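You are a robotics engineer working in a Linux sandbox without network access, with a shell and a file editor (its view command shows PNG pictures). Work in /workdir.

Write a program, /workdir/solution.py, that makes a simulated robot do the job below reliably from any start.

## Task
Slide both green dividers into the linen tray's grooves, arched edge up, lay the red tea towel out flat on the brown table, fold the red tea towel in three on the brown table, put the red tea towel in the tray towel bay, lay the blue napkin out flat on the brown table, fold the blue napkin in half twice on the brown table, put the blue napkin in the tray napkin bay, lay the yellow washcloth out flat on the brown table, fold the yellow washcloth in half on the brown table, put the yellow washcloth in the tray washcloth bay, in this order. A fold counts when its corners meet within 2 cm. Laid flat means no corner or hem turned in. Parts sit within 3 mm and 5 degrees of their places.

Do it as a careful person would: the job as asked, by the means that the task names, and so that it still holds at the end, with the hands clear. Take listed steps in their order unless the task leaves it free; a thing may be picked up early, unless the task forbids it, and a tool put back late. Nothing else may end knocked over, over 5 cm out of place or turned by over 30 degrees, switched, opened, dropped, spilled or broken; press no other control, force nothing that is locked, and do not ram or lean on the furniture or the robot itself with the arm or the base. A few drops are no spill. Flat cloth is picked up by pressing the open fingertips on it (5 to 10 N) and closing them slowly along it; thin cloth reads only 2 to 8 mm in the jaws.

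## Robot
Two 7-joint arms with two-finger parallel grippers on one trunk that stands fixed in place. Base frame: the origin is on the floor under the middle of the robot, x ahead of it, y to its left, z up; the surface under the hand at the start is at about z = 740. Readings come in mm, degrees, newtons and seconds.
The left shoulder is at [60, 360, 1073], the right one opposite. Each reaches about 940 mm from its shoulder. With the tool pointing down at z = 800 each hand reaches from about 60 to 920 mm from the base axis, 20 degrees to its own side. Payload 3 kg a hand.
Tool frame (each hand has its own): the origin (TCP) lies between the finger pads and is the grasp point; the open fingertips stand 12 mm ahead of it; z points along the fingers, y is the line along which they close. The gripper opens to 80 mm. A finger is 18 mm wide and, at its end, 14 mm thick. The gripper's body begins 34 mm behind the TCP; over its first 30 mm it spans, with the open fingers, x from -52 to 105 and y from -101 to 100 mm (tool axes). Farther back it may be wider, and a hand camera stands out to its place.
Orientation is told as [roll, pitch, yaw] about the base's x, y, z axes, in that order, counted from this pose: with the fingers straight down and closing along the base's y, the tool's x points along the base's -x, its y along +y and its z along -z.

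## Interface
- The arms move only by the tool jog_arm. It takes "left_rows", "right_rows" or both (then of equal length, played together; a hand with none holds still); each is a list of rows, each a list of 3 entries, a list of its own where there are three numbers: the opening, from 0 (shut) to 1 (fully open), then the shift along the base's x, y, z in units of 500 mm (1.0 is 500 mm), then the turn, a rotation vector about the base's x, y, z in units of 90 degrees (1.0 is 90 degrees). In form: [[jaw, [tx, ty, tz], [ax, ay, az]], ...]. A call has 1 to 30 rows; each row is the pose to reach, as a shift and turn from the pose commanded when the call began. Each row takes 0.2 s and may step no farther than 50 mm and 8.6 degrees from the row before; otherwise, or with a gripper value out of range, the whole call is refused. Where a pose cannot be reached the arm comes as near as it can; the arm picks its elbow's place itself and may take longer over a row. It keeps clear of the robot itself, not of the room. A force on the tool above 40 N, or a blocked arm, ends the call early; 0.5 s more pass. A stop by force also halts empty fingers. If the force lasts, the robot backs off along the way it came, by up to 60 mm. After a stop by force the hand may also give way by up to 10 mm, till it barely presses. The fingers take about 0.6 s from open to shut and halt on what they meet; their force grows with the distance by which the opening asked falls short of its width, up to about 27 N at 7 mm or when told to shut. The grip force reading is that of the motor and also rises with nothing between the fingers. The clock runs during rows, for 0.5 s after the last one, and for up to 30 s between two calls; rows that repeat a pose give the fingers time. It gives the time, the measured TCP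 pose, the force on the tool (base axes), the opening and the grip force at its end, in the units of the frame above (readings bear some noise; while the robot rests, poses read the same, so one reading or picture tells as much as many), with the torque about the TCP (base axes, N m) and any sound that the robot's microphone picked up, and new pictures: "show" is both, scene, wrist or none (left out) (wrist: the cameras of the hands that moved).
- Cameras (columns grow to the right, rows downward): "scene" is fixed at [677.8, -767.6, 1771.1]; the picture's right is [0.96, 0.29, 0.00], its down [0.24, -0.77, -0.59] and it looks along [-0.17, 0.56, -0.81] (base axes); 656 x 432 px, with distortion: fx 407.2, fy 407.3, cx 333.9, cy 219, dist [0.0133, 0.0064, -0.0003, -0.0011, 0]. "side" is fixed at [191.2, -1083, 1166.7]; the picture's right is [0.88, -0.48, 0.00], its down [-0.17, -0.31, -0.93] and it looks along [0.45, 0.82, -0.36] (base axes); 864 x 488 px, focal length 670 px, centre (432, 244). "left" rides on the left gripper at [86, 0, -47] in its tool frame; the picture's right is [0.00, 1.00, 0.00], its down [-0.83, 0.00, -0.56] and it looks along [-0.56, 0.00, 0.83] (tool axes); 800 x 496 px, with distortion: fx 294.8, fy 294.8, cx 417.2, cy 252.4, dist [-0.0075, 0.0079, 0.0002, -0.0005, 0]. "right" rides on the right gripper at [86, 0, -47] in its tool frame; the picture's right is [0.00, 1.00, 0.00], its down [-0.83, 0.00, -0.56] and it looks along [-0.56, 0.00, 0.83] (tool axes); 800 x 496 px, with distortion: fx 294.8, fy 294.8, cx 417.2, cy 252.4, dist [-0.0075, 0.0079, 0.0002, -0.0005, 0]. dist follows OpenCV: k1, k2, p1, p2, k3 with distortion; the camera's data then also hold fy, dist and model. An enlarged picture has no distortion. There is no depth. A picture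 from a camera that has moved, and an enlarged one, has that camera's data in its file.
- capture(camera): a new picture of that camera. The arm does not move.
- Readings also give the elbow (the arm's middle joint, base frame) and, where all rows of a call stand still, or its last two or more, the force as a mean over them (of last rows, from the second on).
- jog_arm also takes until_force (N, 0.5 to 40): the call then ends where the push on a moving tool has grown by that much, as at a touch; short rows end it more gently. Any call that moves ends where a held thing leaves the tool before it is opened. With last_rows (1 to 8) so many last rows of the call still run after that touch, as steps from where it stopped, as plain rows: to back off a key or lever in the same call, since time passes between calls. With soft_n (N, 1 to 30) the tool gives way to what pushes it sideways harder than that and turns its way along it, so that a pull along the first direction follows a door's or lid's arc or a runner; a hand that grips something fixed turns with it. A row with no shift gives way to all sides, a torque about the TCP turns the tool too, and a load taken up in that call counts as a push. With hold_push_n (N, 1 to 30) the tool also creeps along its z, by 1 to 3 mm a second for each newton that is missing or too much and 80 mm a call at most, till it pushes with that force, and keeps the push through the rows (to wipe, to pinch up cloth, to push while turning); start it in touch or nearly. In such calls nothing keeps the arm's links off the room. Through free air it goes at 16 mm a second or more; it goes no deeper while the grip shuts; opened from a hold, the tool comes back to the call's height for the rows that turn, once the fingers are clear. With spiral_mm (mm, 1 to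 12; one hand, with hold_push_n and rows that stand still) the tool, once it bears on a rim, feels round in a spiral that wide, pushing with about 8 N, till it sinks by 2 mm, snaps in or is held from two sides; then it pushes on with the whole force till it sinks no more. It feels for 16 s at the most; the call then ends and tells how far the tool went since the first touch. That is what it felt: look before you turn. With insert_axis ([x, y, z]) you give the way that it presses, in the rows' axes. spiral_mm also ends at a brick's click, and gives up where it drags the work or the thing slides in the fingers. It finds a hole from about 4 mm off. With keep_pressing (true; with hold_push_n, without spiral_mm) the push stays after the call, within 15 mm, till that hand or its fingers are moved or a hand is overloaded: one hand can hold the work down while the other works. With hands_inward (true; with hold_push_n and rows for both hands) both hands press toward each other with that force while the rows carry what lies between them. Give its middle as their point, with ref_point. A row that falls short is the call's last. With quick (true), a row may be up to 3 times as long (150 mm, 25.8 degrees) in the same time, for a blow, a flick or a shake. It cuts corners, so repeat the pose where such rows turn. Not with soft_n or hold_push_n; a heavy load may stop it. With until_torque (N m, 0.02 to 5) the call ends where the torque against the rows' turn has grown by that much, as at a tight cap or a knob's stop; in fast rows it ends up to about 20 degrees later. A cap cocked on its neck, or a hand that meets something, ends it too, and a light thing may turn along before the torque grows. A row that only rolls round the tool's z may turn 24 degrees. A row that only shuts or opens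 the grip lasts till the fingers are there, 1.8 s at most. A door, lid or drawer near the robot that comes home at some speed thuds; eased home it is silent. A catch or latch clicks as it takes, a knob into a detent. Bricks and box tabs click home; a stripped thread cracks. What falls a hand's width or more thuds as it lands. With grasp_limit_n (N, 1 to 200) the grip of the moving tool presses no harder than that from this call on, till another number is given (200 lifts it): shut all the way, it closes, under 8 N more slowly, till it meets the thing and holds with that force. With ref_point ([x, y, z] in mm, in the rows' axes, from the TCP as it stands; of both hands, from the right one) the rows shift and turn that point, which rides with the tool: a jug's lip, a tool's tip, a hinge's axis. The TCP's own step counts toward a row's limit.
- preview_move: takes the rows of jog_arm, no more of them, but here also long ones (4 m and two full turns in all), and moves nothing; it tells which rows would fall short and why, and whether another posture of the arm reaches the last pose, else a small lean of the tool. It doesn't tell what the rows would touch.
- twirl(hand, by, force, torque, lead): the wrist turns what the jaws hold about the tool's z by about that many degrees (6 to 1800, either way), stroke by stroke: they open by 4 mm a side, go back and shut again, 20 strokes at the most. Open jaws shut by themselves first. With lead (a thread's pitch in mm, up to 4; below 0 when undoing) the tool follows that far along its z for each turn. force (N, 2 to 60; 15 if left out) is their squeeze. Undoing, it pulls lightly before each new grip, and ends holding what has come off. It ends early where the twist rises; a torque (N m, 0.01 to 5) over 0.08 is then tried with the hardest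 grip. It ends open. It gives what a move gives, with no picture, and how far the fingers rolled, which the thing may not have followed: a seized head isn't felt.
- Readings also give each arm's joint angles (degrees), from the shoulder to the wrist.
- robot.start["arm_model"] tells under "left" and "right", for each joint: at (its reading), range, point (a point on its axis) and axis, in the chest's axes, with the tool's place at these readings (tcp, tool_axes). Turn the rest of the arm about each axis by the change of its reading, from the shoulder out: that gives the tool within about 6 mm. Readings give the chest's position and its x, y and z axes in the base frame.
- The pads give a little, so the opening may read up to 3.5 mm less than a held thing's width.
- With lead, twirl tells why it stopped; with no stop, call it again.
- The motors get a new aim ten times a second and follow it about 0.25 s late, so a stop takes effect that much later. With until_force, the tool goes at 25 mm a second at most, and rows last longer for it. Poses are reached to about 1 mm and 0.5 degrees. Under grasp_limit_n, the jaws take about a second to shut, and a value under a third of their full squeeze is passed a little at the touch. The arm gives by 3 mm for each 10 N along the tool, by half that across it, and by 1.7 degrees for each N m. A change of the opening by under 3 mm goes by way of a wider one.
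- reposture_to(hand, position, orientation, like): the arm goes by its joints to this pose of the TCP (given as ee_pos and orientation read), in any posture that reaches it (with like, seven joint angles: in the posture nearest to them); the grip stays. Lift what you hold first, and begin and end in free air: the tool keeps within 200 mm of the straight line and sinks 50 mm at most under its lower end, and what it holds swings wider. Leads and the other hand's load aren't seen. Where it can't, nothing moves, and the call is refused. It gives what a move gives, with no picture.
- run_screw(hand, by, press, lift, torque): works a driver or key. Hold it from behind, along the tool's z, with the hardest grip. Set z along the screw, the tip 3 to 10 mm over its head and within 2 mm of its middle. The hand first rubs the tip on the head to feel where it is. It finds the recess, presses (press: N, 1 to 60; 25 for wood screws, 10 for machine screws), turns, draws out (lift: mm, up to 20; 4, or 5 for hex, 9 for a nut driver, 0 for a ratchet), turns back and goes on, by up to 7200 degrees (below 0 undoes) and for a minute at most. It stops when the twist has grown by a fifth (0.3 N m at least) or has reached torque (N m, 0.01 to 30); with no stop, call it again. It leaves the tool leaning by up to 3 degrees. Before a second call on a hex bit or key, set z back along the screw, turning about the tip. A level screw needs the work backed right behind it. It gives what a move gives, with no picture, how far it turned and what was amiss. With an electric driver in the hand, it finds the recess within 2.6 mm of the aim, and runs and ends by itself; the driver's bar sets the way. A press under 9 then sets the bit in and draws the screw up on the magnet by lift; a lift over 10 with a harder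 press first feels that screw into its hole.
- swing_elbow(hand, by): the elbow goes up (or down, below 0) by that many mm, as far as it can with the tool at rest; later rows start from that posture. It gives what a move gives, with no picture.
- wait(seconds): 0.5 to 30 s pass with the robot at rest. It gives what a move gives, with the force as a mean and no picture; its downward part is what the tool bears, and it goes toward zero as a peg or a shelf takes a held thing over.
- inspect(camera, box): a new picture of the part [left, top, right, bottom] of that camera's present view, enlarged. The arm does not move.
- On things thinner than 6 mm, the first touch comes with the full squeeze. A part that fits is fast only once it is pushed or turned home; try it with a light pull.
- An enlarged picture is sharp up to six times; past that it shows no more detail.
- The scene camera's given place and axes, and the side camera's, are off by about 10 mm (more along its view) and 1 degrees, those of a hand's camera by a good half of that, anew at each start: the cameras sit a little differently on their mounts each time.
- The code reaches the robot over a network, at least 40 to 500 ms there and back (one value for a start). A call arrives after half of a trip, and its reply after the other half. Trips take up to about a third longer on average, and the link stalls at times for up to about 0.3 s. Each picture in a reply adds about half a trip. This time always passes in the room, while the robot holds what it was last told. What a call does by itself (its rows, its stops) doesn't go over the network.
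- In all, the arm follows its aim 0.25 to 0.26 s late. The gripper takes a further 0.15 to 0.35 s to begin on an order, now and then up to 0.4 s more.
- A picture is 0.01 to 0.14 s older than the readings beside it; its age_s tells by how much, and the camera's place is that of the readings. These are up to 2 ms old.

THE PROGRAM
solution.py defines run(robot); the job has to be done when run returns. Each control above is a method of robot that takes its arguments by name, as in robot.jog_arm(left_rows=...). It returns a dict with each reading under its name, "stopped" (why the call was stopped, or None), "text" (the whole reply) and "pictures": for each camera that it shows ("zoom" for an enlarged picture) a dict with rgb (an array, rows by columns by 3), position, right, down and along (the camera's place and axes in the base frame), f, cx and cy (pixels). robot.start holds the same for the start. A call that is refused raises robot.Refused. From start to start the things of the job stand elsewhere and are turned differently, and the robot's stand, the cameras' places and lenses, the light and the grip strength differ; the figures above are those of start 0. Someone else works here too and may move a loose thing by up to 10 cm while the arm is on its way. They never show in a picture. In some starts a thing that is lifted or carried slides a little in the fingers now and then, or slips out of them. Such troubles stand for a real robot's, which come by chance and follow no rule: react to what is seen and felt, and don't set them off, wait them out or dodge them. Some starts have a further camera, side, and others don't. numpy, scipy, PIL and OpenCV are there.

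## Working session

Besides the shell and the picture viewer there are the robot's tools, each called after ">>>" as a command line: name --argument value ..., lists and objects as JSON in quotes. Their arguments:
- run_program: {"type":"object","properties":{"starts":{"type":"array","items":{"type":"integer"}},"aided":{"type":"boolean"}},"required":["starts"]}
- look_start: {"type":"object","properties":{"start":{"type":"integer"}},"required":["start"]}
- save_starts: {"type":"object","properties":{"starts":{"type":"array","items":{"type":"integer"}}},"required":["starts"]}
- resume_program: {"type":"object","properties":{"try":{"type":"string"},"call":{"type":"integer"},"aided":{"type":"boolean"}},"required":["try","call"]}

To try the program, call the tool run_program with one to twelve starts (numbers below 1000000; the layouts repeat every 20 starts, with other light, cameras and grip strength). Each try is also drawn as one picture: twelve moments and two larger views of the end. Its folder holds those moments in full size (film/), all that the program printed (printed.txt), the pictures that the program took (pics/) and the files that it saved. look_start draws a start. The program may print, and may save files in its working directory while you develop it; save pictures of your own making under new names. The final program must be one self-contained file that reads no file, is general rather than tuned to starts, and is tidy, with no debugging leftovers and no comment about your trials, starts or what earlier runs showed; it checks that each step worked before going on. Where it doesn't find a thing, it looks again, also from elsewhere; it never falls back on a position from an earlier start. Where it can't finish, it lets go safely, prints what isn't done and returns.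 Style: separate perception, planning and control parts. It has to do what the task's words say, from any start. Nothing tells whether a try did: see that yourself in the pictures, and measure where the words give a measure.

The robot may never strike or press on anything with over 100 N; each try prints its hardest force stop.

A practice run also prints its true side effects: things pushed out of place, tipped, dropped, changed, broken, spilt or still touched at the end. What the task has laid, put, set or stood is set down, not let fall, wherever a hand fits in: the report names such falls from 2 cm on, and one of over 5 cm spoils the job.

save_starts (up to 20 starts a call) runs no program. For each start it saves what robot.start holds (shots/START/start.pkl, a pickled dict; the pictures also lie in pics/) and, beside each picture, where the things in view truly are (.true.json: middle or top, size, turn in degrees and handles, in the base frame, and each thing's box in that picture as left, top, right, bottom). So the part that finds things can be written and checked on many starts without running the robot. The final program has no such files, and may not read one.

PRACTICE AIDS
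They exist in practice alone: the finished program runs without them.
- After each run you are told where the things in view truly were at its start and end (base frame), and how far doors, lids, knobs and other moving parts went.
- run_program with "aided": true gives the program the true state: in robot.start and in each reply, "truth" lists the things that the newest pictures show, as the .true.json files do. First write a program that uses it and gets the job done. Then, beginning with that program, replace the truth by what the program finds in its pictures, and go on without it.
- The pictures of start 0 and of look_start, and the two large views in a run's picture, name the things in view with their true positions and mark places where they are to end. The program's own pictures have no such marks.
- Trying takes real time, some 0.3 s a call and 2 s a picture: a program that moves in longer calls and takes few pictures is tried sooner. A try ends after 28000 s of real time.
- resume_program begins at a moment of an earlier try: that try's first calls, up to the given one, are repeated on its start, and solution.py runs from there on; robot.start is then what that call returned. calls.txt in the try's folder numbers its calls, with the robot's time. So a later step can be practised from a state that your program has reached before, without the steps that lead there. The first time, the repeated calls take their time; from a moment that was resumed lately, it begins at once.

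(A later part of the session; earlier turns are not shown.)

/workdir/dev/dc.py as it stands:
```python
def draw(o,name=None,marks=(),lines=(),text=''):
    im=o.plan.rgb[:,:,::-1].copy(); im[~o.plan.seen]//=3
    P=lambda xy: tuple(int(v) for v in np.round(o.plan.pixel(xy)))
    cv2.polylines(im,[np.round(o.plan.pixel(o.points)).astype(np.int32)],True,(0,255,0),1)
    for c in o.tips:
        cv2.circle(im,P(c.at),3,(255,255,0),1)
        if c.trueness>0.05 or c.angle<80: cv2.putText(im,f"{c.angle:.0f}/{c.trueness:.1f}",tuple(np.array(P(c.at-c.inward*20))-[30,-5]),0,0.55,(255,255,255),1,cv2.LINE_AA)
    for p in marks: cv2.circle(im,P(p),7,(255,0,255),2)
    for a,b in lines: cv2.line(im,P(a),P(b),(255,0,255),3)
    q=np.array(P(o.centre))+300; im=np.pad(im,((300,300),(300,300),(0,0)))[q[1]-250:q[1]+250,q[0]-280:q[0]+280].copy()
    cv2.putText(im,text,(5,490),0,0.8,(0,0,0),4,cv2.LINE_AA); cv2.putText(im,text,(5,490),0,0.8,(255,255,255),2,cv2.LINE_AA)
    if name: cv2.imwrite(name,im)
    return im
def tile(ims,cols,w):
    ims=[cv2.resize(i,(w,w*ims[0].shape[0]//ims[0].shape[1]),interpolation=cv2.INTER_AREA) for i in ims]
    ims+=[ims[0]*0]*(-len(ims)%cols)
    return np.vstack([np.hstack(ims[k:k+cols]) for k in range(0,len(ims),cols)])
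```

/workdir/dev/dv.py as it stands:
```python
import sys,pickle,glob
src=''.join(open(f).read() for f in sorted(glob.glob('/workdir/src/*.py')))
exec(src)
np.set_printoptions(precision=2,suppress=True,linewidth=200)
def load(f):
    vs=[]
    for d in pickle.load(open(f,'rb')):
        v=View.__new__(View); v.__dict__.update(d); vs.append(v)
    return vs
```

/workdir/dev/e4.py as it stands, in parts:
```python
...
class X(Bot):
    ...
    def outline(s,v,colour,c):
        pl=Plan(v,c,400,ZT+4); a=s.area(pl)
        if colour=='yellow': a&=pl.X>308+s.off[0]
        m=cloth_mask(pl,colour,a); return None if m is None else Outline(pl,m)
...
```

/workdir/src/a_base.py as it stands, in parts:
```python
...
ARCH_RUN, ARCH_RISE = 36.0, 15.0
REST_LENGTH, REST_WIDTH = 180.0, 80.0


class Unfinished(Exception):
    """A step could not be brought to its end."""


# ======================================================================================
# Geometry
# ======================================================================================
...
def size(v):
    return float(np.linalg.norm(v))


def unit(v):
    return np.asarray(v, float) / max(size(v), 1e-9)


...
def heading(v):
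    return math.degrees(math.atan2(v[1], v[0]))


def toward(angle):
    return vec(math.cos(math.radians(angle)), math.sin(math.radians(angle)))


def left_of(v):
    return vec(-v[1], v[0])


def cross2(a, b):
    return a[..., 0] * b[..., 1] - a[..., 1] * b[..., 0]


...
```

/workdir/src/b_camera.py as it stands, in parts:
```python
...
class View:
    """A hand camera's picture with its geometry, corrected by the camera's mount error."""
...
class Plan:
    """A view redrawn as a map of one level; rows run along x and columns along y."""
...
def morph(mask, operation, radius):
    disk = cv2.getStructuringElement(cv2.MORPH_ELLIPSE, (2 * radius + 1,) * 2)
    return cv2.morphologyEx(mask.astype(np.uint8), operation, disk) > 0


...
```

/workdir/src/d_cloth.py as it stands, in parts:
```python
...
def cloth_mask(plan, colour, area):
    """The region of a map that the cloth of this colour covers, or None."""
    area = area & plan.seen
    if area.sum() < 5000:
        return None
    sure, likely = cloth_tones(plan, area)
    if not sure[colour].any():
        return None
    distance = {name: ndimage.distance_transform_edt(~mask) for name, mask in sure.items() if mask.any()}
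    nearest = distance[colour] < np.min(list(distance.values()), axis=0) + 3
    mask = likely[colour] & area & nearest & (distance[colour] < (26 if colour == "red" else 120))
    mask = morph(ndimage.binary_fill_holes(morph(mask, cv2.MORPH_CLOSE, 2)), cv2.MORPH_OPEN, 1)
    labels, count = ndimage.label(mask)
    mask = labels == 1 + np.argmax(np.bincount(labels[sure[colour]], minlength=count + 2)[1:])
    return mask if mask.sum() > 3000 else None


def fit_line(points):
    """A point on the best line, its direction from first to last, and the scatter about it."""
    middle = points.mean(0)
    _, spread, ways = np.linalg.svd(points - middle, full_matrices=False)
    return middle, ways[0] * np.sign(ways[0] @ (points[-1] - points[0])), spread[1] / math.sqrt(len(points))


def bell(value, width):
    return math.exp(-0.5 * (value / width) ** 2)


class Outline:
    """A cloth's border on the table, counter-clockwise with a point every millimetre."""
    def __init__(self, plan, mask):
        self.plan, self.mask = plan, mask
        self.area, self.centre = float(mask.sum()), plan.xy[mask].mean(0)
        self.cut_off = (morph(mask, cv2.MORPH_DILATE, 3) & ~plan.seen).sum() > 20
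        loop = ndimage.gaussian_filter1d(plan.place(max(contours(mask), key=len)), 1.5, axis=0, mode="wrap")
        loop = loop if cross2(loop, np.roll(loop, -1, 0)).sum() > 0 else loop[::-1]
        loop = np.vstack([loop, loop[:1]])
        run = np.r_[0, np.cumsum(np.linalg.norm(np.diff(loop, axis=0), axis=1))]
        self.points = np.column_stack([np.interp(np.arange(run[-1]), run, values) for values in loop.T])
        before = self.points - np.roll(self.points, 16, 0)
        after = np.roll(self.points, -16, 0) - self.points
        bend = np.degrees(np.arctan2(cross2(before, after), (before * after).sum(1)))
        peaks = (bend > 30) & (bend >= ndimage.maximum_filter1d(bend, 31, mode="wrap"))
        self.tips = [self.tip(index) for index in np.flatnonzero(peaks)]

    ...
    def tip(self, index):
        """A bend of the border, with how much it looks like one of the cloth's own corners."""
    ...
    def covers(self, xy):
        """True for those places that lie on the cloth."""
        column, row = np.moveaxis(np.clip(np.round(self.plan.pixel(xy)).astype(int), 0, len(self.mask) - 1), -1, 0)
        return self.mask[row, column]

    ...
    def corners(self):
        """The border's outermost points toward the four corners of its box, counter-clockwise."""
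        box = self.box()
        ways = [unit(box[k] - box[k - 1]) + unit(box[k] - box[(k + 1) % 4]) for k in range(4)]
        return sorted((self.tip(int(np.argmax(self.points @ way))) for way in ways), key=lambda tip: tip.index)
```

View /workdir/v/a.png

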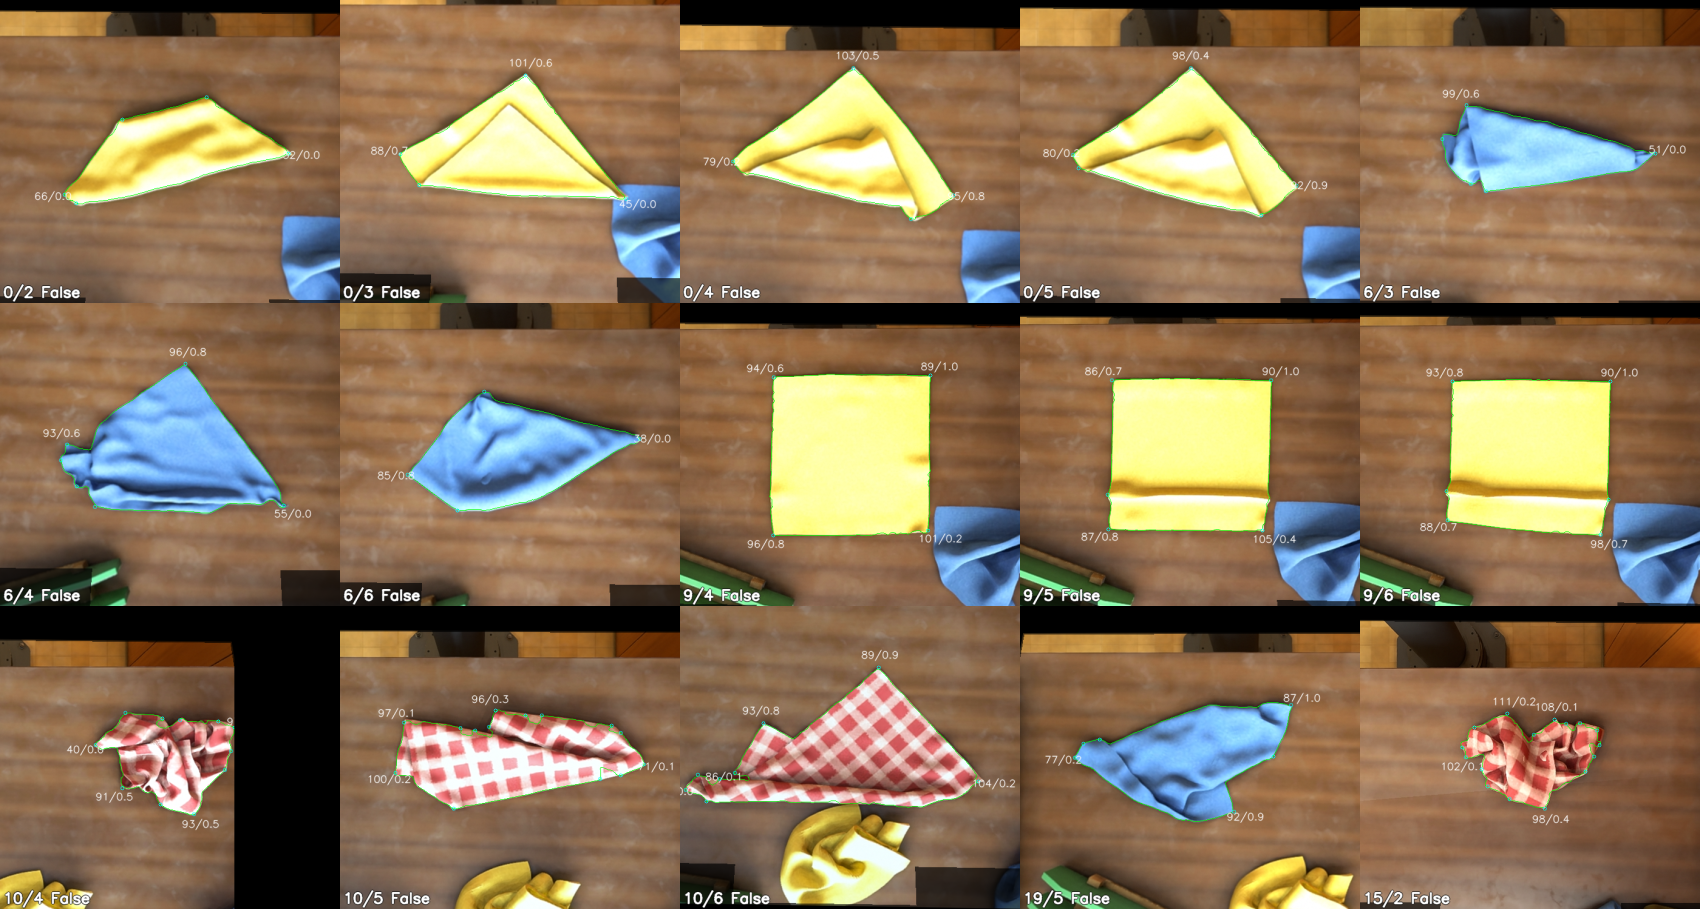

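```bash
cd /workdir && python3 - <<'EOF'
s=open('src/d_cloth.py').read()
s=s.replace('(distance[colour] < (26 if colour == "red" else 120))','(distance[colour] < (42 if colour == "red" else 120))')
s=s.replace('''        self.cut_off = (morph(mask, cv2.MORPH_DILATE, 3) & ~plan.seen).sum() > 20
''','''        self.cut_off = (mask & ~ndimage.binary_erosion(plan.seen, iterations=3)).sum() > 20
''')
open('src/d_cloth.py','w').write(s)
s=open('src/a_base.py').read()
s=s.replace('''REST_LENGTH, REST_WIDTH = 180.0, 80.0
''','''REST_LENGTH, REST_WIDTH = 180.0, 80.0

# The cloths, in the order of their bays. Each fold brings a hem over by a share of the side.
Cloth = namedtuple("Cloth", "name colour length width thick")
TOWEL = Cloth("red tea towel", "red", 430.0, 275.0, 2.0)
NAPKIN = Cloth("blue napkin", "blue", 292.0, 292.0, 2.0)
WASHCLOTH = Cloth("yellow washcloth", "yellow", 255.0, 255.0, 3.0)
CLOTHS = (TOWEL, NAPKIN, WASHCLOTH)
''')
open('src/a_base.py','w').write(s)
EOF
cat > src/f_cloth_plan.py <<'EOF'

# ======================================================================================
# Planning: where to pinch a cloth
# ======================================================================================

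# A pinch: where the inner pad stands on the cloth, and the way from the hem into the cloth.
Pinch = namedtuple("Pinch", "at inward")
Hem = namedtuple("Hem", "score first second")
BITE = 22.0


def diagonal(cloth):
    return math.hypot(cloth.length, cloth.width)


def footing(outline, pinch):
    """The share of the inner fingertip that would stand on the cloth."""
    grid = np.array(list(itertools.product((1, 6, 11), (-7, -3, 0, 3, 7))))
    return outline.covers(pinch.at + grid @ np.array([pinch.inward, left_of(pinch.inward)])).mean()


def tip_pinch(outline, tip, deeper=0):
    """A pinch that closes along the middle line of a tip."""
    for bite in BITE + deeper + np.arange(4, 50, 4):
        pinch = Pinch(tip.at + bite * tip.inward, tip.inward)
        if footing(outline, pinch) > 0.9:
            break
    return pinch


def hem_pinch(outline, tip, sense, start=11, deeper=0):
    """A pinch across the border, counter-clockwise (1) or clockwise (-1) from a tip."""
    for run, slant in sorted(itertools.product(range(start, start + 50, 4), (0, 25, 50)),
                             key=lambda option: option[0] + option[1] / 2):
        index = tip.index + sense * run
        near = sorted((index + sense * 3, index + sense * 40))
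        along = sense * fit_line(outline.arc(*near))[1]
        inward = toward(heading(along) + sense * (90 - slant))
        pinch = Pinch(outline.points[index % len(outline.points)] + (BITE + deeper) * inward, inward)
        if footing(outline, pinch) > 0.85:
            break
    return pinch


def find_hems(outline, cloth):
    """Pairs of tips that one of the cloth's own hems seems to join, the likeliest first."""
    hems = []
    for a, b in itertools.permutations(outline.tips, 2):
        arc, span, way = outline.arc(a.index, b.index), size(b.at - a.at), unit(b.at - a.at)
        if not 170 < span < 1.06 * cloth.length or len(arc) > 1.4 * span:
            continue
        bow = np.quantile(abs(cross2(way, arc - a.at)), 0.75)
        true = sorted(tip.trueness * bell(1 - arm @ way, 0.1) for tip, arm in ((a, a.arms[1]), (b, -b.arms[0])))
        sharp = min(1.0, (180 - max(a.angle, b.angle)) / 70)
        whole = max(bell(span / side - 0.99, 0.07) for side in (cloth.length, cloth.width))
        hems.append(Hem(bell(bow, 0.05 * span) * (0.1 + 0.9 * true[1]) * sharp
                        * (0.3 + 0.3 * true[0] + 0.4 * whole), a, b))
    return sorted(hems, key=lambda hem: -hem.score)


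def far_ends(outline):
    """The two tips that lie farthest apart, the truer corner last."""
    tips = outline.tips if len(outline.tips) > 1 else outline.corners()
    ends = max(itertools.combinations(tips, 2), key=lambda pair: size(pair[0].at - pair[1].at))
    return sorted(ends, key=lambda tip: tip.trueness)


def slant_pinches(outline, cloth):
    """Pinches at both ends of a drawn-out cloth; a square's off its diagonal, to part its corners."""
    a, b = far_ends(outline)
    if cloth.length > cloth.width:
        return tip_pinch(outline, a), tip_pinch(outline, b)
    sense = max((-1, 1), key=lambda s: abs(cross2(unit(a.at - b.at), b.arms[s > 0])))
    return tip_pinch(outline, a), hem_pinch(outline, b, sense, start=55)
EOF
cat > /tmp/a.py <<'EOF'
exec(open('/workdir/dev/dv.py').read()); exec(open('/workdir/dev/dc.py').read())
ims=[]; C={c.colour:c for c in CLOTHS}
for d in sorted(glob.glob('runs/005_start*')):
    last=0
    for k,f in enumerate(sorted(glob.glob(d+'/p*.pkl'))[-6:]):
        p,m,c,off,colour=pickle.load(open(f,'rb'))
        pl=Plan(View(p,m),c,450,742); X,Y=pl.xy[...,0],pl.xy[...,1]
        o=Outline(pl,cloth_mask(pl,colour,(X>302+off[0])&(X<990)&(Y>-315)&(Y<620)))
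        if abs(o.area-last)<0.05*last or (k==0 and len(ims)>12) or o.cut_off: continue
        last=o.area
        H=find_hems(o,C[colour]); h=H[0] if H else None
        if h and h.score>0.2: P=[hem_pinch(o,h.first,1),hem_pinch(o,h.second,-1)]
        else: P=slant_pinches(o,C[colour])
        ims.append(draw(o,marks=[p.at for p in P],lines=[(p.at,p.at-30*p.inward) for p in P],text=f'{d[14:]}/{k} '+' '.join('%.2f'%h.score for h in H[:3])))
cv2.imwrite('v/a.png',tile(ims,7,270))
EOF
python3 /tmp/a.py
```

```text
(no output)
```

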